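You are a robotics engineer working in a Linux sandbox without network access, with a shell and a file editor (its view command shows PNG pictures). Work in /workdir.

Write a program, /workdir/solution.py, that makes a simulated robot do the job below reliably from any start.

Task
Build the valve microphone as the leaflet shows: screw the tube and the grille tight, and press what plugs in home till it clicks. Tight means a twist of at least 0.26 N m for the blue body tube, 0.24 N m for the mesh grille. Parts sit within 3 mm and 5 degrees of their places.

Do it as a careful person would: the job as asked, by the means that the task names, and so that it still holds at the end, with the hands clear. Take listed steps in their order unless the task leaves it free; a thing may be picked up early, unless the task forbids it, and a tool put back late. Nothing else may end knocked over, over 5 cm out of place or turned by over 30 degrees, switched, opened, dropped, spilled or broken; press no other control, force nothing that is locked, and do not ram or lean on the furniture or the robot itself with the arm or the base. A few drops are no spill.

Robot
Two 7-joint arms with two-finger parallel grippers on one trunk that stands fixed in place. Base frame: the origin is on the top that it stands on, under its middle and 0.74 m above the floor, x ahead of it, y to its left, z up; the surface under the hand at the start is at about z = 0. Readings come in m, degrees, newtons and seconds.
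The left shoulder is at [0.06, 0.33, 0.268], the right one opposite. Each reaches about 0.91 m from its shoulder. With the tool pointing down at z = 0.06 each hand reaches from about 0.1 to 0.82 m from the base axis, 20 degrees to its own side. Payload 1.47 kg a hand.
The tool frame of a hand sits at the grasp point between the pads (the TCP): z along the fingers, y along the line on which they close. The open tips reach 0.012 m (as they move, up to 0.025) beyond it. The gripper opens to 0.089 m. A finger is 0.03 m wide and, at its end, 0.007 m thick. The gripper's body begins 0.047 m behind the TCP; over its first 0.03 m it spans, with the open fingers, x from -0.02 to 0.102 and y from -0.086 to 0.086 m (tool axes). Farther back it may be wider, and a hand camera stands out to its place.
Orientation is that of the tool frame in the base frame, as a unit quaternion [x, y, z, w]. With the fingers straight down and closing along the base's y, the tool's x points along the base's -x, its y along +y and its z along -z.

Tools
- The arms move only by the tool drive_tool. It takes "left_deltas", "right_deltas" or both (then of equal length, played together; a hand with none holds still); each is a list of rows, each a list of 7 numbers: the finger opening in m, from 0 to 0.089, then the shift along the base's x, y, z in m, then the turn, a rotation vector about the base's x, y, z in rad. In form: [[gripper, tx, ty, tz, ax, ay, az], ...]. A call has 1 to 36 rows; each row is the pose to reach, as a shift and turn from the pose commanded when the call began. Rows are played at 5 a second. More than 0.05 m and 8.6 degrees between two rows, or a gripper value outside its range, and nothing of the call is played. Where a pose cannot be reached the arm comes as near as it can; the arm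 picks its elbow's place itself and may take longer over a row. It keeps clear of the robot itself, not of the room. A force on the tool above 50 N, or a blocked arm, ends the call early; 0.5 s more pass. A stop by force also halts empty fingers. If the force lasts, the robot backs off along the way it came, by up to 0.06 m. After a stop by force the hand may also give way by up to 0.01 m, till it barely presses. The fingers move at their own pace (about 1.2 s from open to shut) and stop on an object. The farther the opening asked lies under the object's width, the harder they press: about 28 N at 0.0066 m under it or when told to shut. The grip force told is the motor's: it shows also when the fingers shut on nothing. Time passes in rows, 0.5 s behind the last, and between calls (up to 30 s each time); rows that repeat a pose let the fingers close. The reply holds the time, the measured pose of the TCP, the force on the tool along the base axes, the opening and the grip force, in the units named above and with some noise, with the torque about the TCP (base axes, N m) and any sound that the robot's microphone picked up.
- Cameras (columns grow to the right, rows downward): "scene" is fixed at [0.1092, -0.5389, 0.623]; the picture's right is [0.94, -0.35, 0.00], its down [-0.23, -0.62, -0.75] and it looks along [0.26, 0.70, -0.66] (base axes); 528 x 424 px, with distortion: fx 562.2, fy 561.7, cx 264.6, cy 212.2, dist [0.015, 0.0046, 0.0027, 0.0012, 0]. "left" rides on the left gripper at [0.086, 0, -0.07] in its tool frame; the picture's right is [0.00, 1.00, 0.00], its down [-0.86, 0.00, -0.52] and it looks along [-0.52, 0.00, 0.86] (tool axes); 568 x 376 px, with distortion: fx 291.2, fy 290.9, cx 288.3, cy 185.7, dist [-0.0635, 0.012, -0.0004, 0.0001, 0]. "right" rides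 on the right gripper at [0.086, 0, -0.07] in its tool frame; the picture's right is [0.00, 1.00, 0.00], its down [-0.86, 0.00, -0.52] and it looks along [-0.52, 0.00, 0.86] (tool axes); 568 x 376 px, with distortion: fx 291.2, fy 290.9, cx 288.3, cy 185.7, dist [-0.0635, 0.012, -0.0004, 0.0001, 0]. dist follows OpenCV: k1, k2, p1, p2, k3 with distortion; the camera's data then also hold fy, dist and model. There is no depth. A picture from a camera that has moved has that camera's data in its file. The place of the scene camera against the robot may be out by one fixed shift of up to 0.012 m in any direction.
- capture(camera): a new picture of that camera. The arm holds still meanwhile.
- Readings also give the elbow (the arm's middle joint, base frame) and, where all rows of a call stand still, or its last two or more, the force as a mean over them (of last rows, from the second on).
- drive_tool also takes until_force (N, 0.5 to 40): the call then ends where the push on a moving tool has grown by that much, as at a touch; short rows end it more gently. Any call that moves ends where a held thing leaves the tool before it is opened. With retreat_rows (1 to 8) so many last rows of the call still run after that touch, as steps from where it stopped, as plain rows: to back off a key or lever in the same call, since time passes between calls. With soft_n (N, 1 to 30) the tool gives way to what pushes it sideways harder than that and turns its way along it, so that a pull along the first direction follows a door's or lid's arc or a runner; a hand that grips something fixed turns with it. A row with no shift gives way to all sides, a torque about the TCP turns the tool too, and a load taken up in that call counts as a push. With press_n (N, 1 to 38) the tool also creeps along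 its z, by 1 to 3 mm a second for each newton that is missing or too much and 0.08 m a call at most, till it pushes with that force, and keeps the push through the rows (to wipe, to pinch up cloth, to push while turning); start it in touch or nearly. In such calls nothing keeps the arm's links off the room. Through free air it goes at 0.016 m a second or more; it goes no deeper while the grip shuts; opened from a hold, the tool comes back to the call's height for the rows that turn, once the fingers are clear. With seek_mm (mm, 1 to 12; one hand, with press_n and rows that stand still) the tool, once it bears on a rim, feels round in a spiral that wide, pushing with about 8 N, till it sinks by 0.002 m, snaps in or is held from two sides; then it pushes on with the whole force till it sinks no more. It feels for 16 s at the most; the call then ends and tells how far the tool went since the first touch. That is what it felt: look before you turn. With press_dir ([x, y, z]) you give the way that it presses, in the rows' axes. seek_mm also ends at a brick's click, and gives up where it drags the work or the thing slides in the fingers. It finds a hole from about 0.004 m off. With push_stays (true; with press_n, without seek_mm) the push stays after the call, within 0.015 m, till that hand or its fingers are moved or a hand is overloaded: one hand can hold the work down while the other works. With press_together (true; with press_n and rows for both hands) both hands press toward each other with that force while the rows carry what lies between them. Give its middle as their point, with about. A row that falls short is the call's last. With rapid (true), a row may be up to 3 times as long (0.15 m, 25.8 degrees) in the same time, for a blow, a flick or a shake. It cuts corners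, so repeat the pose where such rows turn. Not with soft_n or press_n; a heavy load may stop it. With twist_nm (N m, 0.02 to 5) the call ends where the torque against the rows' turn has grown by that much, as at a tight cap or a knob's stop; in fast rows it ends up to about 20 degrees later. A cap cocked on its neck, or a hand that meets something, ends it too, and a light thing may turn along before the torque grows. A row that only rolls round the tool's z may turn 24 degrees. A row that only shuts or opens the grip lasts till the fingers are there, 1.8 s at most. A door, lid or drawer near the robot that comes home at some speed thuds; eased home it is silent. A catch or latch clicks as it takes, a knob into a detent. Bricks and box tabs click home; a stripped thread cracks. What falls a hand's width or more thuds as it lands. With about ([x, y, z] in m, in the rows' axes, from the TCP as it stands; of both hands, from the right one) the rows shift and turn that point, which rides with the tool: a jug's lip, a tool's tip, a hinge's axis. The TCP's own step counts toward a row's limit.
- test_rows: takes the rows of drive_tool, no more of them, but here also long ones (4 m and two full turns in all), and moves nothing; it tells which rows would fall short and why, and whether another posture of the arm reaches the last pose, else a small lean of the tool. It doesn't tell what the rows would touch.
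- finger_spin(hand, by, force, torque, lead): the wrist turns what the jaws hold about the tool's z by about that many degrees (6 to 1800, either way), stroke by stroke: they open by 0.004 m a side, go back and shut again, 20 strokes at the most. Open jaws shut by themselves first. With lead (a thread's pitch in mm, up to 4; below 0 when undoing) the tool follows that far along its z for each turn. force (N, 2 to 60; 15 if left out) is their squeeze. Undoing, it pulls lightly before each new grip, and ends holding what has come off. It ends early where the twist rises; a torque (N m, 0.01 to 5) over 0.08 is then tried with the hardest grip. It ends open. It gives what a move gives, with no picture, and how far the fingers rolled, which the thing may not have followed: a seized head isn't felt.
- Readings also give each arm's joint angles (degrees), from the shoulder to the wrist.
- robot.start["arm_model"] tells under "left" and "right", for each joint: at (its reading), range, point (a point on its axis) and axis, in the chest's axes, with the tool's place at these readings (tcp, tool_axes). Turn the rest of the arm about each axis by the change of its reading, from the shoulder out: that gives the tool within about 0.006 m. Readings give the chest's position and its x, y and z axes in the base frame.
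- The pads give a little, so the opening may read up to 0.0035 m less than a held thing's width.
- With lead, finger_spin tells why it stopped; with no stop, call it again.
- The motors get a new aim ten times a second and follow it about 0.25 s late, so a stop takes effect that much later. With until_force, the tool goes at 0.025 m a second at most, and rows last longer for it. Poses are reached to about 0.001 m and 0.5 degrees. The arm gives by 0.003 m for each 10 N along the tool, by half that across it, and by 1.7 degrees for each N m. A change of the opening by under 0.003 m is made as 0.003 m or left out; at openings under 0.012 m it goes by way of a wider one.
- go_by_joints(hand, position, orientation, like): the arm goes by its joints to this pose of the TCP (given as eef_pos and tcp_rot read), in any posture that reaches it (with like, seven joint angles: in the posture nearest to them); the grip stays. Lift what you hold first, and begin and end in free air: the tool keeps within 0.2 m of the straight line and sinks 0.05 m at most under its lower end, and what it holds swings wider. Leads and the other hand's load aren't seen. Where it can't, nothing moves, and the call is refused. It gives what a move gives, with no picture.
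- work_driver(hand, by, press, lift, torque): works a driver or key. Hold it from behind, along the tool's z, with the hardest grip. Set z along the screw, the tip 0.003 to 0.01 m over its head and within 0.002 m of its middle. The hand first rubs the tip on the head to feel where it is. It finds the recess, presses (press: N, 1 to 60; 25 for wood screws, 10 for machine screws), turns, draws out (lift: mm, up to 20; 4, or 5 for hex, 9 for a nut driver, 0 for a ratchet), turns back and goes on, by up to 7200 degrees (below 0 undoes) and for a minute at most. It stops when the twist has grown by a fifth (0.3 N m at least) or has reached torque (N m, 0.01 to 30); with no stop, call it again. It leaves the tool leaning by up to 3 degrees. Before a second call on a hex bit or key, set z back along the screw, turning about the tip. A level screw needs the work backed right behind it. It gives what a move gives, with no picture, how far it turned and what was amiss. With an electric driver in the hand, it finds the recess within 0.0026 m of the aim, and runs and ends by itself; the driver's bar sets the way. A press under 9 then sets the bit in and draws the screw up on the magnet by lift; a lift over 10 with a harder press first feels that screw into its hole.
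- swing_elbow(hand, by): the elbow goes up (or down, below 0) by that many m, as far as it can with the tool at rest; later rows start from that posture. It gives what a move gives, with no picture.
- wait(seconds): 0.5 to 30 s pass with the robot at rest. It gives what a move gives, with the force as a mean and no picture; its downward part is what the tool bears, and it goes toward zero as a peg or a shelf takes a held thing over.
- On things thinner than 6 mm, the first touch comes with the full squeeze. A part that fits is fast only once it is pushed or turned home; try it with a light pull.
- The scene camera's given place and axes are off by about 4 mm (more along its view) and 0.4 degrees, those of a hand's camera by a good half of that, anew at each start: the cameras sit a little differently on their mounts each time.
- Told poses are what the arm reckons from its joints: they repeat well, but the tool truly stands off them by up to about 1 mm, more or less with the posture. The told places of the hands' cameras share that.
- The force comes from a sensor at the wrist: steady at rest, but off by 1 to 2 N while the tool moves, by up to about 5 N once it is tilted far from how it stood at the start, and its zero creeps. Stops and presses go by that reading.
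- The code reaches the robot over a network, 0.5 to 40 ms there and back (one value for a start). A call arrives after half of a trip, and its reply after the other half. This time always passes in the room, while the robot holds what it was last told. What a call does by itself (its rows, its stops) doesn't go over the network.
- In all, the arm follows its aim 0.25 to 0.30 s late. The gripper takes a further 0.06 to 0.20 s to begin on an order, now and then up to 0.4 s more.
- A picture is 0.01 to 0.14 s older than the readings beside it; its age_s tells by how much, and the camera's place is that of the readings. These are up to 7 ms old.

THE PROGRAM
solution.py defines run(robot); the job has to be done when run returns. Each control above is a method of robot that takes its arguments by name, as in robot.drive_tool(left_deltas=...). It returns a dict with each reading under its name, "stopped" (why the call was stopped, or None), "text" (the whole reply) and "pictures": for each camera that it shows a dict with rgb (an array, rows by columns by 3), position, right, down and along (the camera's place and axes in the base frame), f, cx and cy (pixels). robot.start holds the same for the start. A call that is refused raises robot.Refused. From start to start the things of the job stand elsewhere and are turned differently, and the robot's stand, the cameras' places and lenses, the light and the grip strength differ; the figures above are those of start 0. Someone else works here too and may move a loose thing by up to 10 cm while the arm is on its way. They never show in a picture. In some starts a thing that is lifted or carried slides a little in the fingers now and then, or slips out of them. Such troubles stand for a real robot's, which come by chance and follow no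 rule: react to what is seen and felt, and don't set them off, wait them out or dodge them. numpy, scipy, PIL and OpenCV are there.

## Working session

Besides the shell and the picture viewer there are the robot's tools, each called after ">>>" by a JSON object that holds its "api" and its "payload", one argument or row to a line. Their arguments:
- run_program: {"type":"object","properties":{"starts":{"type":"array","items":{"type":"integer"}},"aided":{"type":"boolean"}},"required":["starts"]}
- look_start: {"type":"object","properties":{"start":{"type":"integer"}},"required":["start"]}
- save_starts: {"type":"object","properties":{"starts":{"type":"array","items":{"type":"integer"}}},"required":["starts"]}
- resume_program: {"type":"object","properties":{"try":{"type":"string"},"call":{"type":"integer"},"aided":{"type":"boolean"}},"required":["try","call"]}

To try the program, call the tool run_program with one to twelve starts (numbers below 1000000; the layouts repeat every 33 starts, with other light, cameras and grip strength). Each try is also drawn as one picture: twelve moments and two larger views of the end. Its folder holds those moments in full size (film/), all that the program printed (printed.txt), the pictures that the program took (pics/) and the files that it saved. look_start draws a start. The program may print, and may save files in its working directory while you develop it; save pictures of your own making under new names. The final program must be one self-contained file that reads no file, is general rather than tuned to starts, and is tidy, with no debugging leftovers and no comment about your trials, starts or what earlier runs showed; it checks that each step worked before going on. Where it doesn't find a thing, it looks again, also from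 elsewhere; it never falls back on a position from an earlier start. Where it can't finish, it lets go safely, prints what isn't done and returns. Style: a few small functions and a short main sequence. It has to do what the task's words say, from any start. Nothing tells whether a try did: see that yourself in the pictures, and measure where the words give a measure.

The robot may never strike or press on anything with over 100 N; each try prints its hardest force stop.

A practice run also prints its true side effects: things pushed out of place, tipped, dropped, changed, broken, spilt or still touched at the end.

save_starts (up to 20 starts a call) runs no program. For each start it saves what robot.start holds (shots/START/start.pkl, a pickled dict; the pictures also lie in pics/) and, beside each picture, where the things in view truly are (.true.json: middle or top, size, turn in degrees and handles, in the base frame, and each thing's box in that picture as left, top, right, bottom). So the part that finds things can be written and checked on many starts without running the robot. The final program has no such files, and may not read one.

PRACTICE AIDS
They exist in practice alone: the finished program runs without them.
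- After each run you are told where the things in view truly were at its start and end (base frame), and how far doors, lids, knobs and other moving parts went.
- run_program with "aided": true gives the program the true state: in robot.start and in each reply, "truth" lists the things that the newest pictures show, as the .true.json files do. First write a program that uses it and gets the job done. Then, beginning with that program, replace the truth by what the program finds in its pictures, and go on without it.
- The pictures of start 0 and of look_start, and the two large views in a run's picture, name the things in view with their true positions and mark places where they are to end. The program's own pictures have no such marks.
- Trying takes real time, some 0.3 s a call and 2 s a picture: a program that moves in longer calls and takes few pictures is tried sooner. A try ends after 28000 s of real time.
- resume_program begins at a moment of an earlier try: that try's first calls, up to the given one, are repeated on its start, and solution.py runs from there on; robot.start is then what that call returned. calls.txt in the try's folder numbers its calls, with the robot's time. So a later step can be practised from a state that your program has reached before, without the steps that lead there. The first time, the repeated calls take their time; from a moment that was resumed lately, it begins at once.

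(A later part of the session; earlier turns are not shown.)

>>> {"api": "run_program", "payload": {
  "starts": [200,201,202,203,204,205,206,207,208,209,210,211]
}}

```text
start 200: the program ran to its end; ended at 1800 s after 1105 calls; force stops 0; side effects: none; picture: runs/043_start200/film.png
truly, at the start (base frame, m): microphone base middle [0.27, 0.225, 0.042], turned 172.0 degrees; rubber ring middle [0.426, 0.534, 0.009], turned 96.0 degrees; brass ring middle [0.272, 0.026, 0.013], turned 146.0 degrees; copper transformer middle [0.368, 0.523, 0.016], turned -155.0 degrees; red capacitor middle [0.424, 0.433, 0.012], turned -26.0 degrees; glass valve middle [0.27, 0.57, 0.008], turned -168.0 degrees; circuit board middle [0.291, 0.425, 0.013], turned 127.0 degrees; blue body tube middle [0.354, 0.027, 0.035], turned -104.0 degrees; gold capsule middle [0.342, -0.149, 0.015], turned 135.0 degrees; mesh grille middle [0.358, -0.227, 0.027], turned 47.0 degrees; metal post middle [0.374, -0.049, 0.072], turned -88.0 degrees; pop screen middle [0.377, -0.132, 0.062], turned -88.0 degrees; beige parts board middle [0.31, 0.435, 0.011], turned -90.0 degrees; purple parts board middle [0.314, -0.059, 0.017], turned -88.0 degrees; microphone leaflet middle [0.597, 0.231, 0.133], turned -89.0 degrees; teal t-shirt middle [0.614, 0.682, 0.048], its own corners (two of the hem, then the upper outer ends) [[0.52, 0.674, 0.008], [0.625, 0.701, 0.006], [0.534, 0.553, 0.016], [0.545, 0.742, 0.005]], the middle of its top edge [0.725, 0.65, 0.009], 12% lying open
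truly, at the end (base frame, m): microphone base middle [0.269, 0.224, 0.042], turned 175.0 degrees; rubber ring middle [0.269, 0.223, 0.065], turned 87.0 degrees; brass ring middle [0.27, 0.224, 0.152], turned 119.0 degrees; blue body tube middle [0.269, 0.224, 0.117], turned 68.0 degrees; mesh grille middle [0.269, 0.224, 0.189], turned -87.0 degrees; metal post middle [0.275, 0.28, 0.077], turned 175.0 degrees; pop screen middle [0.275, 0.28, 0.177], turned 175.0 degrees; yellow sock middle [0.353, 0.84, 0.021], its own corners (two of the hem, then the upper outer ends) [[0.286, 0.816, 0.005], [0.371, 0.805, 0.026], [0.366, 0.854, 0.006], [0.381, 0.899, 0.009]], the middle of its top edge [0.325, 0.872, 0.03], 32% lying open; grey basket middle [0.225, 0.922, 0.035], turned -90.0 degrees; teal t-shirt middle [0.614, 0.682, 0.048], its own corners (two of the hem, then the upper outer ends) [[0.52, 0.674, 0.008], [0.625, 0.701, 0.006], [0.534, 0.553, 0.016], [0.545, 0.742, 0.005]], the middle of its top edge [0.725, 0.65, 0.009], 12% lying open; cream basket middle [0.622, 0.8, 0.04], turned -90.0 degrees; beige parts board middle [0.31, 0.435, 0.011], turned -90.0 degrees

start 201: the program ran to its end; ended at 2012 s after 1253 calls; force stops 0; side effects: none; picture: runs/043_start201/film.png
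truly, at the start (base frame, m): microphone base middle [0.224, -0.049, 0.042], turned -34.0 degrees; rubber ring middle [0.328, 0.199, 0.013], turned -90.0 degrees; brass ring middle [0.254, -0.203, 0.013], turned -90.0 degrees; copper transformer middle [0.457, 0.247, 0.007], turned 158.0 degrees; red capacitor middle [0.234, 0.107, 0.014], turned -113.0 degrees; glass valve middle [0.261, 0.341, 0.008], turned -98.0 degrees; circuit board middle [0.424, 0.14, 0.009], turned 176.0 degrees; blue body tube middle [0.393, -0.061, 0.026], turned -130.0 degrees; gold capsule middle [0.272, -0.336, 0.015], turned 123.0 degrees; mesh grille middle [0.271, -0.496, 0.027], turned -102.0 degrees; metal post middle [0.37, -0.297, 0.072], turned -90.0 degrees; pop screen middle [0.37, -0.38, 0.062], turned -90.0 degrees; beige parts board middle [0.31, 0.185, 0.011], turned -90.0 degrees; purple parts board middle [0.31, -0.305, 0.017], turned -90.0 degrees; microphone leaflet middle [0.596, 0.016, 0.133], turned -88.0 degrees; cassette case middle [0.663, -0.404, 0.026], turned -93.0 degrees
truly, at the end (base frame, m): microphone base middle [0.223, -0.05, 0.042], turned -33.0 degrees; rubber ring middle [0.223, -0.05, 0.065], turned -12.0 degrees; brass ring middle [0.223, -0.05, 0.152], turned -126.0 degrees; blue body tube middle [0.223, -0.05, 0.117], turned 71.0 degrees; mesh grille middle [0.223, -0.05, 0.189], turned 13.0 degrees; pop screen middle [0.193, -0.097, 0.177], turned 147.0 degrees; grey basket middle [0.225, 0.672, 0.035], turned -90.0 degrees
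post: the post did not click home

start 202: the program ran to its end; ended at 2027 s after 1160 calls; force stops 0; side effects: none; picture: runs/043_start202/film.png
truly, at the start (base frame, m): microphone base middle [0.265, 0.183, 0.042], turned -80.0 degrees; rubber ring middle [0.377, 0.498, 0.01], turned 22.0 degrees; brass ring middle [0.242, 0.024, 0.013], turned -149.0 degrees; copper transformer middle [0.171, 0.357, 0.016], turned -9.0 degrees; red capacitor middle [0.21, 0.47, 0.014], turned 59.0 degrees; glass valve middle [0.207, 0.576, 0.008], turned -167.0 degrees; circuit board middle [0.359, 0.364, 0.013], turned -167.0 degrees; blue body tube middle [0.332, 0.022, 0.035], turned 66.0 degrees; mesh grille middle [0.234, -0.23, 0.027], turned -26.0 degrees; metal post middle [0.32, -0.047, 0.072], turned -90.0 degrees; pop screen middle [0.32, -0.13, 0.062], turned -90.0 degrees; microphone leaflet middle [0.556, 0.163, 0.133], turned -91.0 degrees; beige parts board middle [0.26, 0.435, 0.011], turned -90.0 degrees; cassette case middle [0.613, -0.154, 0.026], turned -93.0 degrees; purple parts board middle [0.26, -0.055, 0.017], turned -90.0 degrees; cassette case middle [0.615, -0.15, 0.009], turned -84.0 degrees
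truly, at the end (base frame, m): microphone base middle [0.265, 0.181, 0.042], turned -81.0 degrees; rubber ring middle [0.264, 0.181, 0.065], turned 32.0 degrees; brass ring middle [0.266, 0.18, 0.152], turned -67.0 degrees; blue body tube middle [0.265, 0.181, 0.117], turned 154.0 degrees; mesh grille middle [0.265, 0.181, 0.189], turned -94.0 degrees; metal post middle [0.21, 0.172, 0.077], turned -79.0 degrees; pop screen middle [0.21, 0.172, 0.177], turned -80.0 degrees; teal t-shirt middle [0.564, 0.682, 0.048], its own corners (two of the hem, then the upper outer ends) [[0.47, 0.674, 0.008], [0.575, 0.701, 0.006], [0.484, 0.553, 0.016], [0.495, 0.742, 0.005]], the middle of its top edge [0.675, 0.65, 0.009], 12% lying open; cream basket middle [0.572, 0.8, 0.04], turned -90.0 degrees; beige parts board middle [0.26, 0.435, 0.011], turned -90.0 degrees
transformer: the fingers did not close on the transformer as they should
transformer: the fingers did not close on the transformer as they should

start 203: the program ran to its end; ended at 1936 s after 1175 calls; force stops 0; side effects: none; picture: runs/043_start203/film.png
truly, at the start (base frame, m): microphone base middle [0.263, 0.0, 0.042], turned 121.0 degrees; rubber ring middle [0.314, 0.293, 0.013], turned -123.0 degrees; brass ring middle [0.2, -0.18, 0.013], turned -90.0 degrees; copper transformer middle [0.349, 0.22, 0.016], turned 44.0 degrees; red capacitor middle [0.332, 0.173, 0.014], turned 166.0 degrees; circuit board middle [0.265, 0.176, 0.013], turned -26.0 degrees; blue body tube middle [0.32, -0.18, 0.057], turned -90.0 degrees; gold capsule middle [0.273, -0.345, 0.015], turned -15.0 degrees; mesh grille middle [0.22, -0.412, 0.03], turned -107.0 degrees; metal post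 middle [0.32, -0.247, 0.072], turned -90.0 degrees; pop screen middle [0.32, -0.33, 0.062], turned -90.0 degrees; microphone leaflet middle [0.495, -0.02, 0.133], turned -86.0 degrees; beige parts board middle [0.26, 0.235, 0.011], turned -90.0 degrees; purple parts board middle [0.26, -0.255, 0.017], turned -90.0 degrees
truly, at the end (base frame, m): microphone base middle [0.261, -0.001, 0.042], turned 123.0 degrees; rubber ring middle [0.261, -0.001, 0.065], turned 153.0 degrees; brass ring middle [0.262, -0.001, 0.152], turned -140.0 degrees; blue body tube middle [0.261, -0.001, 0.117], turned -39.0 degrees; mesh grille middle [0.261, -0.001, 0.189], turned -8.0 degrees; metal post middle [0.308, 0.029, 0.077], turned -57.0 degrees; pop screen middle [0.308, 0.029, 0.177], turned -57.0 degrees
grille: the grille is not where it was

start 204: the program ran to its end; ended at 1898 s after 1138 calls; force stops 0; side effects: none; picture: runs/043_start204/film.png
truly, at the start (base frame, m): microphone base middle [0.295, -0.05, 0.042], turned -90.0 degrees; rubber ring middle [0.403, 0.232, 0.013], turned -143.0 degrees; brass ring middle [0.25, -0.23, 0.013], turned -90.0 degrees; copper transformer middle [0.346, 0.069, 0.007], turned 162.0 degrees; red capacitor middle [0.271, 0.278, 0.014], turned -177.0 degrees; glass valve middle [0.25, 0.245, 0.037], turned -90.0 degrees; circuit board middle [0.257, 0.085, 0.013], turned -122.0 degrees; blue body tube middle [0.329, -0.15, 0.029], turned 138.0 degrees; gold capsule middle [0.313, -0.332, 0.015], turned 78.0 degrees; mesh grille middle [0.348, -0.468, 0.033], turned -121.0 degrees; metal post middle [0.37, -0.297, 0.072], turned -90.0 degrees; pop screen middle [0.37, -0.38, 0.062],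 turned -91.0 degrees; cassette case middle [0.663, -0.404, 0.026], turned -93.0 degrees; cassette case middle [0.665, -0.4, 0.009], turned -84.0 degrees; purple parts board middle [0.31, -0.305, 0.017], turned -90.0 degrees; microphone leaflet middle [0.594, -0.048, 0.133], turned -95.0 degrees
truly, at the end (base frame, m): microphone base middle [0.294, -0.049, 0.042], turned -94.0 degrees; rubber ring middle [0.295, -0.049, 0.065], turned -99.0 degrees; brass ring middle [0.295, -0.05, 0.152], turned 126.0 degrees; blue body tube middle [0.294, -0.049, 0.117], turned 0.0 degrees; mesh grille middle [0.294, -0.049, 0.189], turned -103.0 degrees; metal post middle [0.239, -0.045, 0.077], turned 86.0 degrees; pop screen middle [0.239, -0.045, 0.177], turned -93.0 degrees

start 205: the program ran to its end; ended at 2532 s after 1536 calls; force stops 0; side effects: none; picture: runs/043_start205/film.png
truly, at the start (base frame, m): microphone base middle [0.318, -0.038, 0.042], turned 177.0 degrees; rubber ring middle [0.303, 0.251, 0.013], turned -174.0 degrees; brass ring middle [0.233, -0.206, 0.013], turned -114.0 degrees; copper transformer middle [0.388, 0.327, 0.007], turned -73.0 degrees; red capacitor middle [0.281, 0.197, 0.014], turned -167.0 degrees; glass valve middle [0.25, 0.245, 0.037], turned -90.0 degrees; circuit board middle [0.399, 0.22, 0.01], turned 101.0 degrees; blue body tube middle [0.356, -0.147, 0.026], turned 79.0 degrees; gold capsule middle [0.328, -0.322, 0.015], turned 81.0 degrees; mesh grille middle [0.312, -0.429, 0.035], turned -174.0 degrees; metal post middle [0.37, -0.297, 0.072], turned -90.0 degrees; pop screen middle [0.37, -0.38, 0.062], turned -90.0 degrees; microphone leaflet middle [0.556, -0.04, 0.133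], turned -94.0 degrees; beige parts board middle [0.31, 0.185, 0.011], turned -90.0 degrees; purple parts board middle [0.31, -0.305, 0.017], turned -90.0 degrees
truly, at the end (base frame, m): microphone base middle [0.316, -0.038, 0.042], turned 171.0 degrees; rubber ring middle [0.315, -0.037, 0.065], turned 112.0 degrees; brass ring middle [0.315, -0.037, 0.152], turned 138.0 degrees; blue body tube middle [0.316, -0.038, 0.117], turned -101.0 degrees; mesh grille middle [0.316, -0.038, 0.189], turned 4.0 degrees; metal post middle [0.324, 0.018, 0.077], turned -9.0 degrees; pop screen middle [0.324, 0.018, 0.177], turned -10.0 degrees; grey basket middle [0.225, 0.672, 0.035], turned -90.0 degrees; stage towel middle [0.11, 0.655, 0.027], its own corners [[0.086, 0.719, 0.007], [0.243, 0.678, 0.015], [0.226, 0.546, 0.007], [0.01, 0.564, 0.06]], 35% lying open; red t-shirt middle [0.626, 0.684, 0.05], its own corners (two of the hem, then the upper outer ends) [[0.725, 0.64, 0.006], [0.692, 0.659, 0.005], [0.723, 0.723, 0.034], [0.722, 0.709, 0.008]], the middle of its top edge [0.567, 0.705, 0.083], 12% lying open
transformer: the transformer slipped from the fingers
transformer: the fingers did not close on the transformer as they should
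circuit board: the circuit board slipped from the fingers
brass ring: the brass ring slipped from the fingers
capsule: the capsule did not go in

start 206: the program ran to its end; ended at 1846 s after 1119 calls; force stops 0; side effects: none; picture: runs/043_start206/film.png
truly, at the start (base frame, m): microphone base middle [0.33, 0.06, 0.042], turned 90.0 degrees; rubber ring middle [0.349, 0.297, 0.013], turned 113.0 degrees; brass ring middle [0.309, -0.129, 0.013], turned -152.0 degrees; copper transformer middle [0.361, 0.192, 0.016], turned 47.0 degrees; red capacitor middle [0.264, 0.429, 0.006], turned 130.0 degrees; glass valve middle [0.258, 0.355, 0.037], turned -92.0 degrees; circuit board middle [0.277, 0.252, 0.016], turned 11.0 degrees; blue body tube middle [0.404, -0.116, 0.035], turned -114.0 degrees; gold capsule middle [0.347, -0.242, 0.015], turned -58.0 degrees; mesh grille middle [0.33, -0.327, 0.035], turned -158.0 degrees; metal post middle [0.39, -0.192, 0.072], turned -84.0 degrees; pop screen middle [0.398, -0.275, 0.062], turned -84.0 degrees; beige parts board middle [0.316, 0.293, 0.011], turned -92.0 degrees; teal t-shirt middle [0.614, 0.532, 0.048], its own corners (two of the hem, then the upper outer ends) [[0.52, 0.524, 0.008], [0.625, 0.551, 0.006], [0.533, 0.403, 0.016], [0.545, 0.592, 0.005]], the middle of its top edge [0.725, 0.5, 0.009], 12% lying open; microphone leaflet middle [0.606, 0.062, 0.133], turned -93.0 degrees; purple parts board middle [0.331, -0.206, 0.017], turned -84.0 degrees
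truly, at the end (base frame, m): microphone base middle [0.329, 0.061, 0.042], turned 89.0 degrees; rubber ring middle [0.328, 0.061, 0.065], turned 65.0 degrees; brass ring middle [0.328, 0.06, 0.152], turned 87.0 degrees; blue body tube middle [0.329, 0.061, 0.117], turned 55.0 degrees; mesh grille middle [0.329, 0.061, 0.189], turned 66.0 degrees; metal post middle [0.385, 0.06, 0.077], turned -91.0 degrees; pop screen middle [0.385, 0.06, 0.177], turned 89.0 degrees; grey basket middle [0.225, 0.772, 0.035], turned -90.0 degrees; red t-shirt middle [0.626, 0.784, 0.05], its own corners (two of the hem, then the upper outer ends) [[0.725, 0.74, 0.006], [0.692, 0.759, 0.005], [0.723, 0.823, 0.034], [0.722, 0.809, 0.008]], the middle of its top edge [0.567, 0.805, 0.083], 12% lying open; cream basket middle [0.622, 0.65, 0.04], turned -90.0 degrees; teal t-shirt middle [0.614, 0.532, 0.048], its own corners (two of the hem, then the upper outer ends) [[0.52, 0.524, 0.008], [0.625, 0.551, 0.006], [0.533, 0.403, 0.016], [0.545, 0.592, 0.005]], the middle of its top edge [0.725, 0.5, 0.009], 12% lying open

start 207: the program ran to its end; ended at 1796 s after 1124 calls; force stops 0; side effects: none; picture: runs/043_start207/film.png
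truly, at the start (base frame, m): microphone base middle [0.279, -0.06, 0.042], turned 97.0 degrees; rubber ring middle [0.306, 0.235, 0.013], turned 71.0 degrees; brass ring middle [0.239, -0.206, 0.013], turned -90.0 degrees; copper transformer middle [0.235, 0.153, 0.016], turned 24.0 degrees; red capacitor middle [0.424, 0.292, 0.006], turned 106.0 degrees; glass valve middle [0.25, 0.245, 0.037], turned -90.0 degrees; circuit board middle [0.23, 0.078, 0.01], turned 64.0 degrees; blue body tube middle [0.345, -0.232, 0.035], turned 71.0 degrees; gold capsule middle [0.297, -0.342, 0.015], turned -168.0 degrees; mesh grille middle [0.318, -0.463, 0.027], turned 102.0 degrees; metal post middle [0.37, -0.297, 0.072], turned -90.0 degrees; pop screen middle [0.37, -0.38, 0.062], turned -90.0 degrees; microphone leaflet middle [0.573, -0.066, 0.133], turned -86.0 degrees; beige parts board middle [0.31, 0.185, 0.011], turned -90.0 degrees; purple parts board middle [0.31, -0.305, 0.017], turned -90.0 degrees; cassette case middle [0.663, -0.404, 0.026], turned -93.0 degrees
truly, at the end (base frame, m): microphone base middle [0.197, -0.052, 0.042], turned 95.0 degrees; rubber ring middle [0.197, -0.052, 0.065], turned 1.0 degrees; brass ring middle [0.197, -0.051, 0.152], turned -69.0 degrees; blue body tube middle [0.197, -0.052, 0.117], turned -150.0 degrees; mesh grille middle [0.197, -0.052, 0.189], turned 58.0 degrees; metal post middle [0.253, -0.047, 0.077], turned -85.0 degrees; pop screen middle [0.253, -0.047, 0.177], turned -84.0 degrees; grey basket middle [0.225, 0.672, 0.035], turned -90.0 degrees; stage towel middle [0.11, 0.655, 0.027], its own corners [[0.086, 0.719, 0.007], [0.243, 0.678, 0.015], [0.226, 0.546, 0.007], [0.01, 0.564, 0.06]], 35%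 lying open
transformer: the transformer or the base doesn't show where it should

start 208: the program ran to its end; ended at 1661 s after 1003 calls; force stops 0; side effects: none; picture: runs/043_start208/film.png
truly, at the start (base frame, m): microphone base middle [0.279, 0.203, 0.042], turned -89.0 degrees; rubber ring middle [0.39, 0.514, 0.013], turned 17.0 degrees; brass ring middle [0.34, 0.073, 0.012], turned 17.0 degrees; copper transformer middle [0.422, 0.375, 0.016], turned 160.0 degrees; red capacitor middle [0.317, 0.331, 0.014], turned -123.0 degrees; glass valve middle [0.248, 0.599, 0.008], turned 103.0 degrees; circuit board middle [0.332, 0.376, 0.013], turned -150.0 degrees; blue body tube middle [0.42, 0.175, 0.026], turned -7.0 degrees; metal post middle [0.37, -0.047, 0.072], turned -90.0 degrees; pop screen middle [0.37, -0.13, 0.062], turned -90.0 degrees; microphone leaflet middle [0.596, 0.209, 0.133], turned -93.0 degrees; beige parts board middle [0.327, 0.435, 0.011], turned -87.0 degrees; purple parts board middle [0.31, -0.055, 0.017], turned -90.0 degrees; teal t-shirt middle [0.614, 0.683, 0.048], its own corners (two of the hem, then the upper outer ends) [[0.52, 0.674, 0.008], [0.624, 0.702, 0.006], [0.533, 0.554, 0.016], [0.545, 0.742, 0.005]], the middle of its top edge [0.724, 0.65, 0.009], 12% lying open; cassette case middle [0.663, -0.154, 0.026], turned -93.0 degrees; cassette case middle [0.665, -0.15, 0.009], turned -84.0 degrees
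truly, at the end (base frame, m): microphone base middle [0.279, 0.2, 0.042], turned -90.0 degrees; rubber ring middle [0.28, 0.201, 0.065], turned 109.0 degrees; brass ring middle [0.279, 0.2, 0.152], turned -36.0 degrees; blue body tube middle [0.279, 0.2, 0.117], turned -164.0 degrees; mesh grille middle [0.279, 0.2, 0.189], turned 40.0 degrees; metal post middle [0.223, 0.2, 0.077], turned 91.0 degrees; pop screen middle [0.223, 0.2, 0.177], turned 91.0 degrees; yellow sock middle [0.353, 0.841, 0.021], its own corners (two of the hem, then the upper outer ends) [[0.285, 0.816, 0.005], [0.371, 0.805, 0.026], [0.366, 0.854, 0.006], [0.38, 0.899, 0.009]], the middle of its top edge [0.324, 0.872, 0.03], 32% lying open; grey basket middle [0.225, 0.922, 0.035], turned -90.0 degrees; teal t-shirt middle [0.614, 0.683, 0.048], its own corners (two of the hem, then the upper outer ends) [[0.52, 0.674, 0.008], [0.624, 0.702, 0.006], [0.533, 0.554, 0.016], [0.545, 0.742, 0.005]], the middle of its top edge [0.724, 0.65, 0.009], 12% lying open; cream basket middle [0.622, 0.8, 0.04], turned -90.0 degrees; beige parts board middle [0.327, 0.435, 0.011], turned -87.0 degrees

start 209: the program ran to its end; ended at 1739 s after 1064 calls; force stops 0; side effects: none; picture: runs/043_start209/film.png
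truly, at the start (base frame, m): microphone base middle [0.285, -0.13, 0.042], turned -166.0 degrees; rubber ring middle [0.362, 0.192, 0.012], turned 79.0 degrees; brass ring middle [0.294, -0.277, 0.012], turned 24.0 degrees; copper transformer middle [0.225, 0.063, 0.016], turned 6.0 degrees; red capacitor middle [0.329, 0.02, 0.014], turned -21.0 degrees; glass valve middle [0.219, 0.223, 0.008], turned -42.0 degrees; circuit board middle [0.389, 0.058, 0.013], turned 175.0 degrees; blue body tube middle [0.41, -0.333, 0.035], turned -99.0 degrees; gold capsule middle [0.25, -0.41, 0.03], turned -90.0 degrees; mesh grille middle [0.301, -0.565, 0.027], turned 117.0 degrees; metal post middle [0.37, -0.397, 0.072], turned -90.0 degrees; pop screen middle [0.37, -0.48, 0.062], turned -90.0 degrees; purple parts board middle [0.31, -0.405, 0.017], turned -90.0 degrees; microphone leaflet middle [0.61, -0.078, 0.133], turned -84.0 degrees; cassette case middle [0.663, -0.504, 0.026], turned -93.0 degrees; cassette case middle [0.665, -0.5, 0.009], turned -84.0 degrees
truly, at the end (base frame, m): microphone base middle [0.283, -0.126, 0.042], turned -172.0 degrees; rubber ring middle [0.283, -0.127, 0.065], turned 103.0 degrees; brass ring middle [0.283, -0.126, 0.152], turned 51.0 degrees; blue body tube middle [0.283, -0.126, 0.117], turned 46.0 degrees; mesh grille middle [0.283, -0.126, 0.189], turned -107.0 degrees; metal post middle [0.275, -0.071, 0.077], turned 7.0 degrees; pop screen middle [0.275, -0.071, 0.177], turned 7.0 degrees

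start 210: the program ran to its end; ended at 1645 s after 1022 calls; force stops 0; side effects: none; picture: runs/043_start210/film.png
truly, at the start (base frame, m): microphone base middle [0.273, 0.142, 0.042], turned -1.0 degrees; rubber ring middle [0.376, 0.396, 0.013], turned -25.0 degrees; brass ring middle [0.25, -0.03, 0.013], turned -90.0 degrees; copper transformer middle [0.41, 0.463, 0.016], turned 173.0 degrees; red capacitor middle [0.435, 0.499, 0.005], turned 69.0 degrees; glass valve middle [0.253, 0.486, 0.017], turned -6.0 degrees; circuit board middle [0.424, 0.244, 0.004], turned -75.0 degrees; blue body tube middle [0.418, 0.159, 0.026], turned 108.0 degrees; gold capsule middle [0.324, -0.247, 0.011], turned 174.0 degrees; mesh grille middle [0.283, -0.114, 0.036], turned -64.0 degrees; metal post middle [0.37, -0.097, 0.072], turned -90.0 degrees; pop screen middle [0.37, -0.18, 0.062], turned -90.0 degrees; beige parts board middle [0.31, 0.385, 0.011], turned -90.0 degrees; microphone leaflet middle [0.623, 0.105, 0.133], turned -89.0 degrees; purple parts board middle [0.31, -0.105, 0.017], turned -90.0 degrees; teal t-shirt middle [0.614, 0.632, 0.048], its own corners (two of the hem, then the upper outer ends) [[0.52, 0.624, 0.008], [0.625, 0.651, 0.006], [0.534, 0.503, 0.016], [0.545, 0.692, 0.005]], the middle of its top edge [0.725, 0.6, 0.009], 12% lying open
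truly, at the end (base frame, m): microphone base middle [0.273, 0.142, 0.042], turned -3.0 degrees; rubber ring middle [0.273, 0.142, 0.065], turned -34.0 degrees; brass ring middle [0.274, 0.142, 0.152], turned -89.0 degrees; blue body tube middle [0.273, 0.142, 0.117], turned 139.0 degrees; mesh grille middle [0.273, 0.142, 0.189], turned 115.0 degrees; metal post middle [0.271, 0.086, 0.077], turned 178.0 degrees; pop screen middle [0.271, 0.086, 0.177], turned 178.0 degrees; grey basket middle [0.225, 0.872, 0.035], turned -90.0 degrees; teal t-shirt middle [0.614, 0.632, 0.048], its own corners (two of the hem, then the upper outer ends) [[0.52, 0.624, 0.008], [0.625, 0.651, 0.006], [0.534, 0.503, 0.016], [0.545, 0.692, 0.005]], the middle of its top edge [0.725, 0.6, 0.009], 12% lying open; cream basket middle [0.622, 0.75, 0.04], turned -90.0 degrees

start 211: the program ran to its end; ended at 1957 s after 1200 calls; force stops 0; side effects: none; picture: runs/043_start211/film.png
truly, at the start (base frame, m): microphone base middle [0.206, -0.04, 0.042], turned -5.0 degrees; rubber ring middle [0.409, 0.3, 0.009], turned 91.0 degrees; brass ring middle [0.25, -0.176, 0.012], turned -69.0 degrees; copper transformer middle [0.285, 0.177, 0.016], turned 92.0 degrees; red capacitor middle [0.293, 0.109, 0.014], turned 47.0 degrees; glass valve middle [0.25, 0.245, 0.037], turned -90.0 degrees; circuit board middle [0.333, 0.146, 0.013], turned 8.0 degrees; blue body tube middle [0.325, -0.104, 0.026], turned -17.0 degrees; gold capsule middle [0.301, -0.479, 0.006], turned 75.0 degrees; mesh grille middle [0.314, -0.388, 0.036], turned 77.0 degrees; metal post middle [0.374, -0.298, 0.072], turned -91.0 degrees; pop screen middle [0.373, -0.381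, 0.062], turned -91.0 degrees; beige parts board middle [0.31, 0.185, 0.011], turned -90.0 degrees; microphone leaflet middle [0.595, -0.023, 0.133], turned -96.0 degrees; purple parts board middle [0.314, -0.305, 0.017], turned -91.0 degrees; teal t-shirt middle [0.614, 0.433, 0.048], its own corners (two of the hem, then the upper outer ends) [[0.52, 0.424, 0.008], [0.624, 0.452, 0.006], [0.533, 0.304, 0.016], [0.545, 0.492, 0.005]], the middle of its top edge [0.724, 0.4, 0.009], 12% lying open
truly, at the end (base frame, m): microphone base middle [0.205, -0.041, 0.042], turned -6.0 degrees; rubber ring middle [0.206, -0.042, 0.065], turned 14.0 degrees; brass ring middle [0.206, -0.041, 0.152], turned -154.0 degrees; blue body tube middle [0.205, -0.041, 0.117], turned 47.0 degrees; mesh grille middle [0.205, -0.041, 0.189], turned -96.0 degrees; metal post middle [0.199, -0.097, 0.077], turned 172.0 degrees; pop screen middle [0.199, -0.097, 0.177], turned 175.0 degrees; grey basket middle [0.225, 0.672, 0.035], turned -90.0 degrees; stage towel middle [0.109, 0.655, 0.027], its own corners [[0.086, 0.719, 0.007], [0.243, 0.678, 0.015], [0.226, 0.546, 0.007], [0.01, 0.564, 0.06]], 35% lying open
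circuit board: the fingers did not close on the circuit board as they should
```

View /workdir/runs/043_start201/film.png

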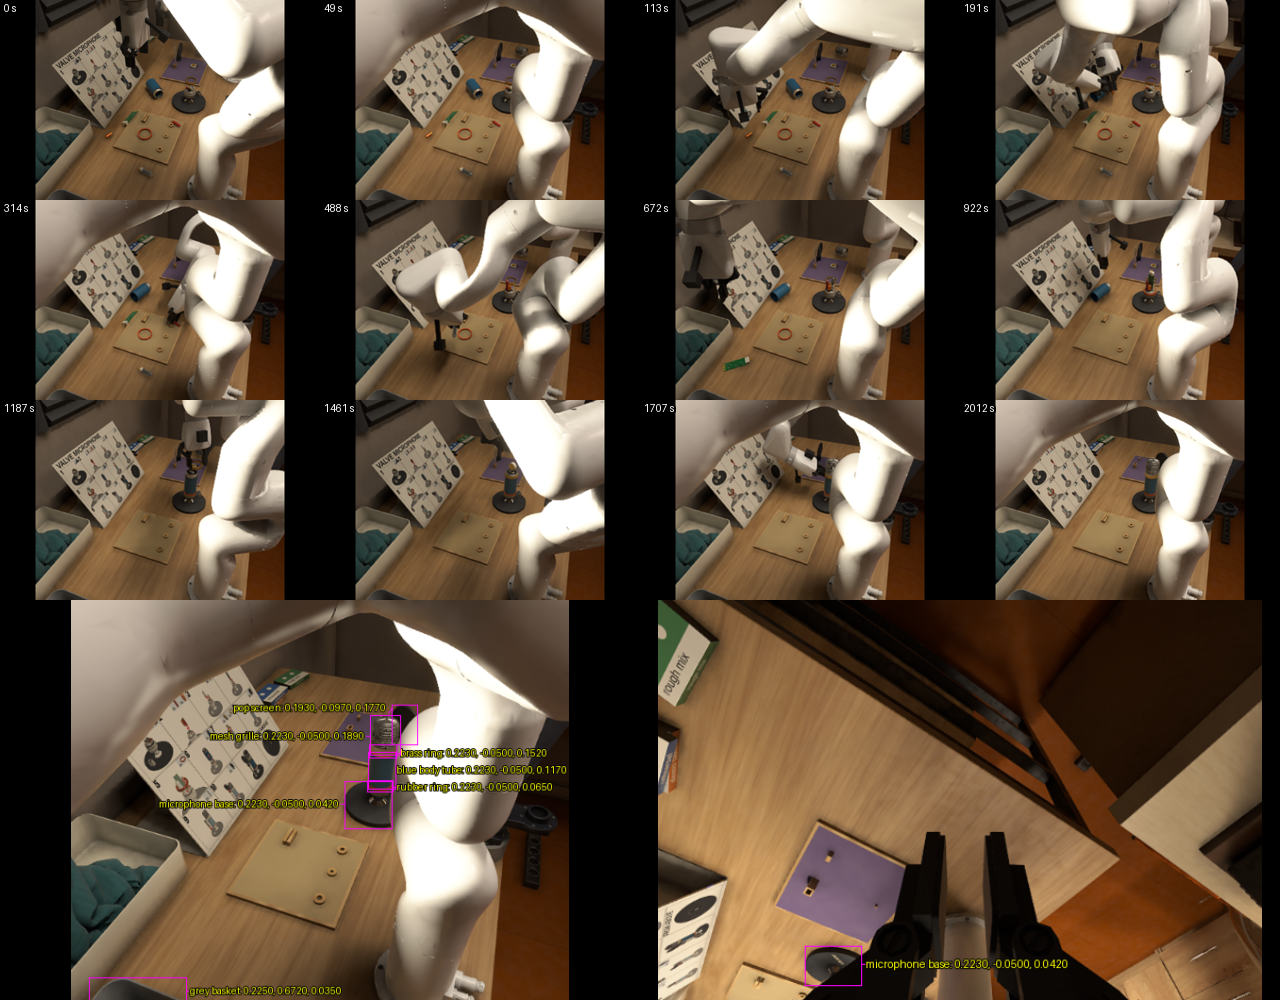

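```bash
cd /workdir; ls runs/043_start201 runs/043_start201/film; head -5 runs/043_start201/calls.txt; tail -3 runs/043_start201/calls.txt; cat runs/043_start201/printed.txt; grep -c . runs/043_start201/calls.txt; grep -h "finger_spin" runs/043_start20[17]/calls.txt
```

```text
runs/043_start201:
calls.txt
film
film.png
pics
printed.txt
solution.py

runs/043_start201/film:
00_0s.png
01_49s.png
02_113s.png
03_191s.png
04_314s.png
05_488s.png
06_672s.png
07_922s.png
08_1187s.png
09_1461s.png
10_1707s.png
11_2012s.png
1 1.2 s go_by_joints
2 2.6 s go_by_joints
3 4.1 s go_by_joints
4 6.3 s go_by_joints
5 8.5 s go_by_joints
1250 2008.6 s go_by_joints
1251 2010.3 s go_by_joints
1252 2012.4 s go_by_joints
post: the post did not click home
1252
683 1126.5 s finger_spin
966 1597.9 s finger_spin
657 1072.7 s finger_spin
985 1595.6 s finger_spin
```

View /workdir/runs/043_start207/film.png

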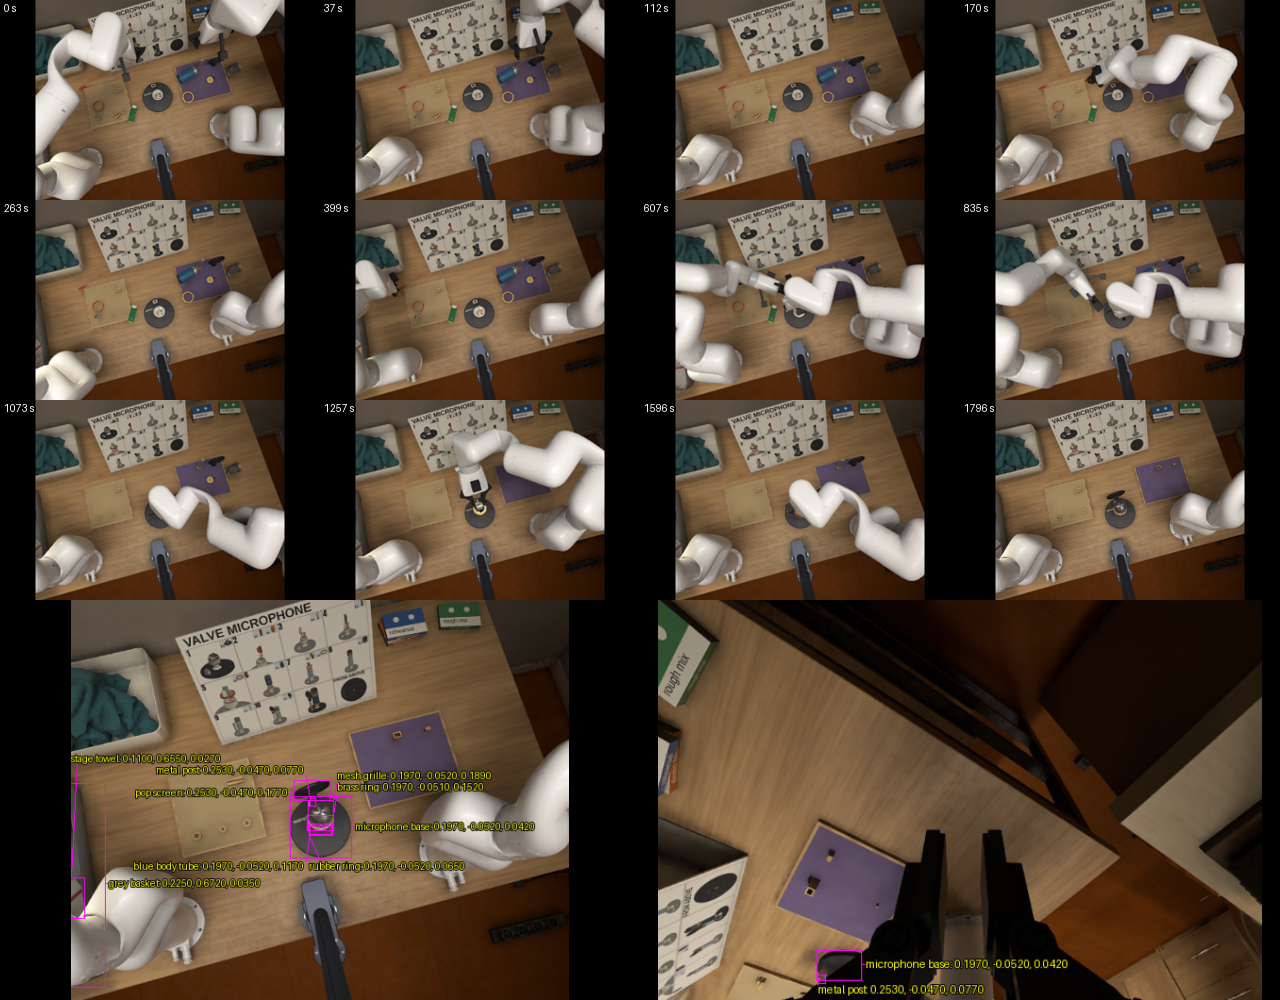

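```bash
cd /workdir; ls runs/043_start207/pics | head -30; ls runs/043_start207/pics | wc -l
```

```text
000_left.json
000_left.png
000_right.json
000_right.png
000_scene.json
000_scene.png
017_right.json
017_right.png
027_right.json
027_right.png
034_right.json
034_right.png
048_left.json
048_left.png
058_left.json
058_left.png
065_left.json
065_left.png
085_right.json
085_right.png
091_right.json
091_right.png
095_right.json
095_right.png
102_right.json
102_right.png
1037_right.json
1037_right.png
1054_right.json
1054_right.png
268
```

```bash
cd /workdir; awk '$2>165 && $2<270' runs/043_start207/calls.txt | awk '{printf "%s:%s:%s ", $1,$2,substr($4,1,4)}'; echo; python - <<'EOF'
import glob, cv2, numpy as np, re
fs = sorted((int(re.findall(r'(\d+)_(?:left|right)\.png', f)[0]), f) for f in glob.glob('runs/043_start207/pics/*_[lr]*.png'))
fs = [f for n, f in fs if 105 <= n <= 185]
print(fs)
ims = [cv2.putText(cv2.resize(cv2.imread(f), None, fx=.6, fy=.6), f.split('/')[-1], (5, 20), 0, .6, (0, 255, 255), 2) for f in fs][:12]
while len(ims) % 4: ims.append(0*ims[0])
cv2.imwrite('v/b207.png', np.vstack([np.hstack(ims[i:i+4]) for i in range(0, len(ims), 4)]))
EOF
ls v | grep -i leaf; ls runs | head -12
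```

```text
85:166.8:go_b 86:169.2:go_b 87:170.2:go_b 88:172.3:driv 89:173.3:wait 90:173.3:capt 91:174.5:go_b 92:176.9:go_b 93:178.7:go_b 94:180.7:go_b 95:181.7:wait 96:181.7:capt 97:184.8:driv 98:185.8:wait 99:185.8:capt 100:187.1:driv 101:189.4:driv 102:191.2:driv 103:192.7:driv 104:195.8:driv 105:196.8:wait 106:196.8:capt 107:198.4:go_b 108:200.3:go_b 109:201.5:go_b 110:203.5:go_b 111:205.4:go_b 112:206.8:go_b 113:208.1:go_b 114:209.3:go_b 115:210.3:go_b 116:211.4:driv 117:212.4:wait 118:212.4:capt 119:215.2:go_b 120:216.5:go_b 121:218.2:go_b 122:219.2:wait 123:219.2:capt 124:221.2:driv 125:222.8:go_b 126:224.9:go_b 127:226.3:go_b 128:228.7:go_b 129:230.6:go_b 130:232.2:go_b 131:234.2:driv 132:235.2:go_b 133:236.9:go_b 134:238.6:go_b 135:240.3:go_b 136:242.0:go_b 137:243.0:wait 138:243.0:capt 139:244.4:go_b 140:245.5:go_b 141:246.6:go_b 142:247.7:go_b 143:248.7:wait 144:248.7:capt 145:249.9:go_b 146:250.9:go_b 147:251.9:wait 148:251.9:capt 149:254.0:go_b 150:256.1:go_b 151:257.7:go_b 152:259.2:go_b 153:260.7:go_b 154:262.2:go_b 155:263.2:wait 156:263.2:capt 157:264.9:go_b 158:266.4:go_b 159:267.4:wait 160:267.4:capt 161:268.7:go_b 162:269.8:go_b 
['runs/043_start207/pics/110_right.png', 'runs/043_start207/pics/117_left.png', 'runs/043_start207/pics/120_left.png', 'runs/043_start207/pics/128_left.png', 'runs/043_start207/pics/142_left.png', 'runs/043_start207/pics/147_right.png', 'runs/043_start207/pics/164_right.png', 'runs/043_start207/pics/170_right.png', 'runs/043_start207/pics/175_right.png', 'runs/043_start207/pics/184_left.png']
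003_start0
004_start0
005_start0
005_start1
006_start0
007_start0
007_start1
007_start10
007_start2
007_start3
007_start4
007_start5
```

View /workdir/v/b207.png

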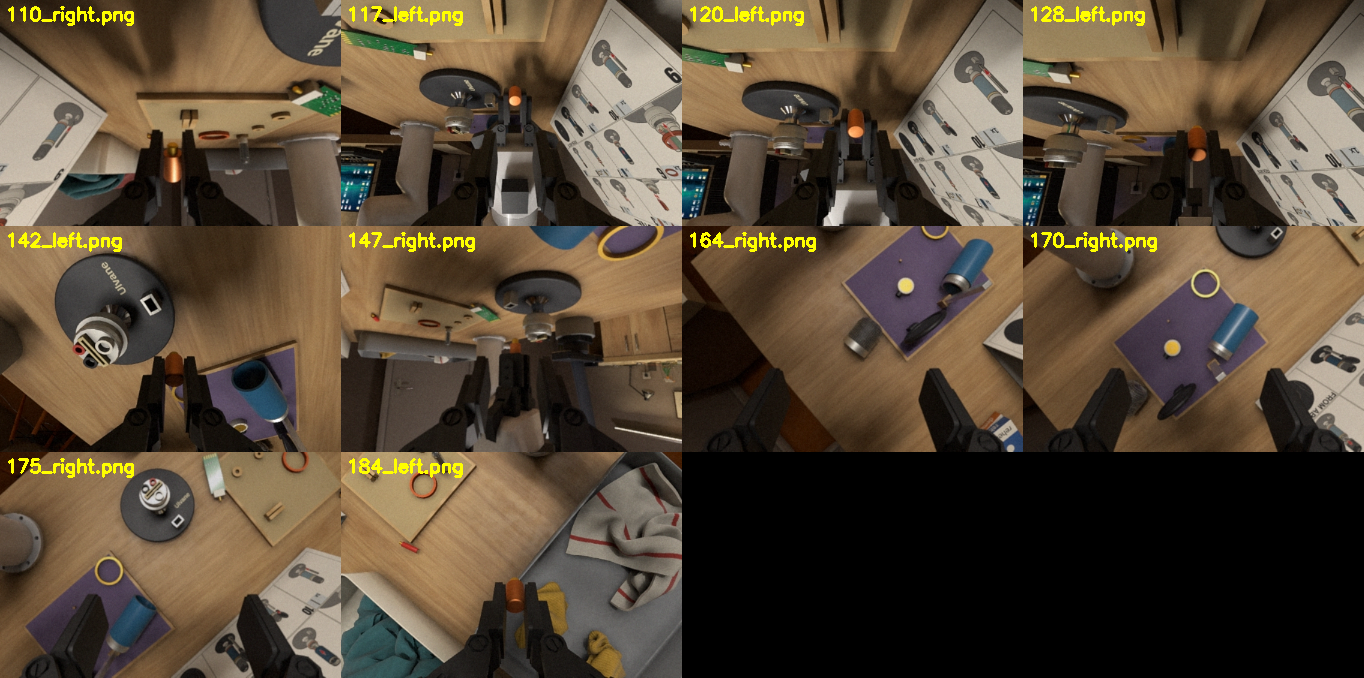

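```bash
cd /workdir; ls v | head -50 | tr '\n' ' '; ls runs/003_start0/pics runs/004_start0/pics | tr '\n' ' '; ls runs/003_start0 runs/004_start0
```

```text
a.png b.png b207.png o1.txt o2.txt runs/003_start0/pics: 000_left.json 000_left.png 000_right.json 000_right.png 000_scene.json 000_scene.png 003_right.json 003_right.png 005_right.json 005_right.png 007_right.json 007_right.png 010_right.json 010_right.png 012_right.json 012_right.png 017_left.json 017_left.png 019_left.json 019_left.png 021_left.json 021_left.png 023_left.json 023_left.png 025_left.json 025_left.png 028_left.json 028_left.png  runs/004_start0/pics: 000_left.json 000_left.png 000_right.json 000_right.png 000_scene.json 000_scene.png 004_right.json 004_right.png 008_right.json 008_right.png 011_right.json 011_right.png 015_right.json 015_right.png 019_right.json 019_right.png 022_right.json 022_right.png 026_right.json 026_right.png 029_right.json 029_right.png 033_right.json 033_right.png 038_right.json 038_right.png 041_right.json 041_right.png 045_right.json 045_right.png 048_right.json 048_right.png 052_right.json 052_right.png 055_right.json 055_right.png 059_right.json 059_right.png 064_right.json 064_right.png 068_right.json 068_right.png 073_right.json 073_right.png 077_right.json 077_right.png 081_right.json 081_right.png 086_left.json 086_left.png 089_left.json 089_left.png 093_left.json 093_left.png 096_left.json 096_left.png 100_left.json 100_left.png 103_left.json 103_left.png 107_left.json 107_left.png 110_left.json 110_left.png 115_left.json 115_left.png 119_left.json 119_left.png runs/003_start0:
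calls.txt
film
film.png
pics
printed.txt
solution.py

runs/004_start0:
calls.txt
film
film.png
log.pkl
pics
printed.txt
solution.py
```

```bash
cd /workdir; python - <<'EOF'
import glob, cv2, numpy as np
fs = sorted(glob.glob('runs/003_start0/pics/0[0-9][1-9]_*.png') + glob.glob('runs/003_start0/pics/010_*.png'))
ims = [cv2.putText(cv2.resize(cv2.imread(f), None, fx=.6, fy=.6), f.split('/')[-1], (5, 20), 0, .6, (0, 255, 255), 2) for f in fs][:12]
while len(ims) % 4: ims.append(0*ims[0])
cv2.imwrite('v/a.png', np.vstack([np.hstack(ims[i:i+4]) for i in range(0, len(ims), 4)]))
EOF
```

```text
(no output)
```

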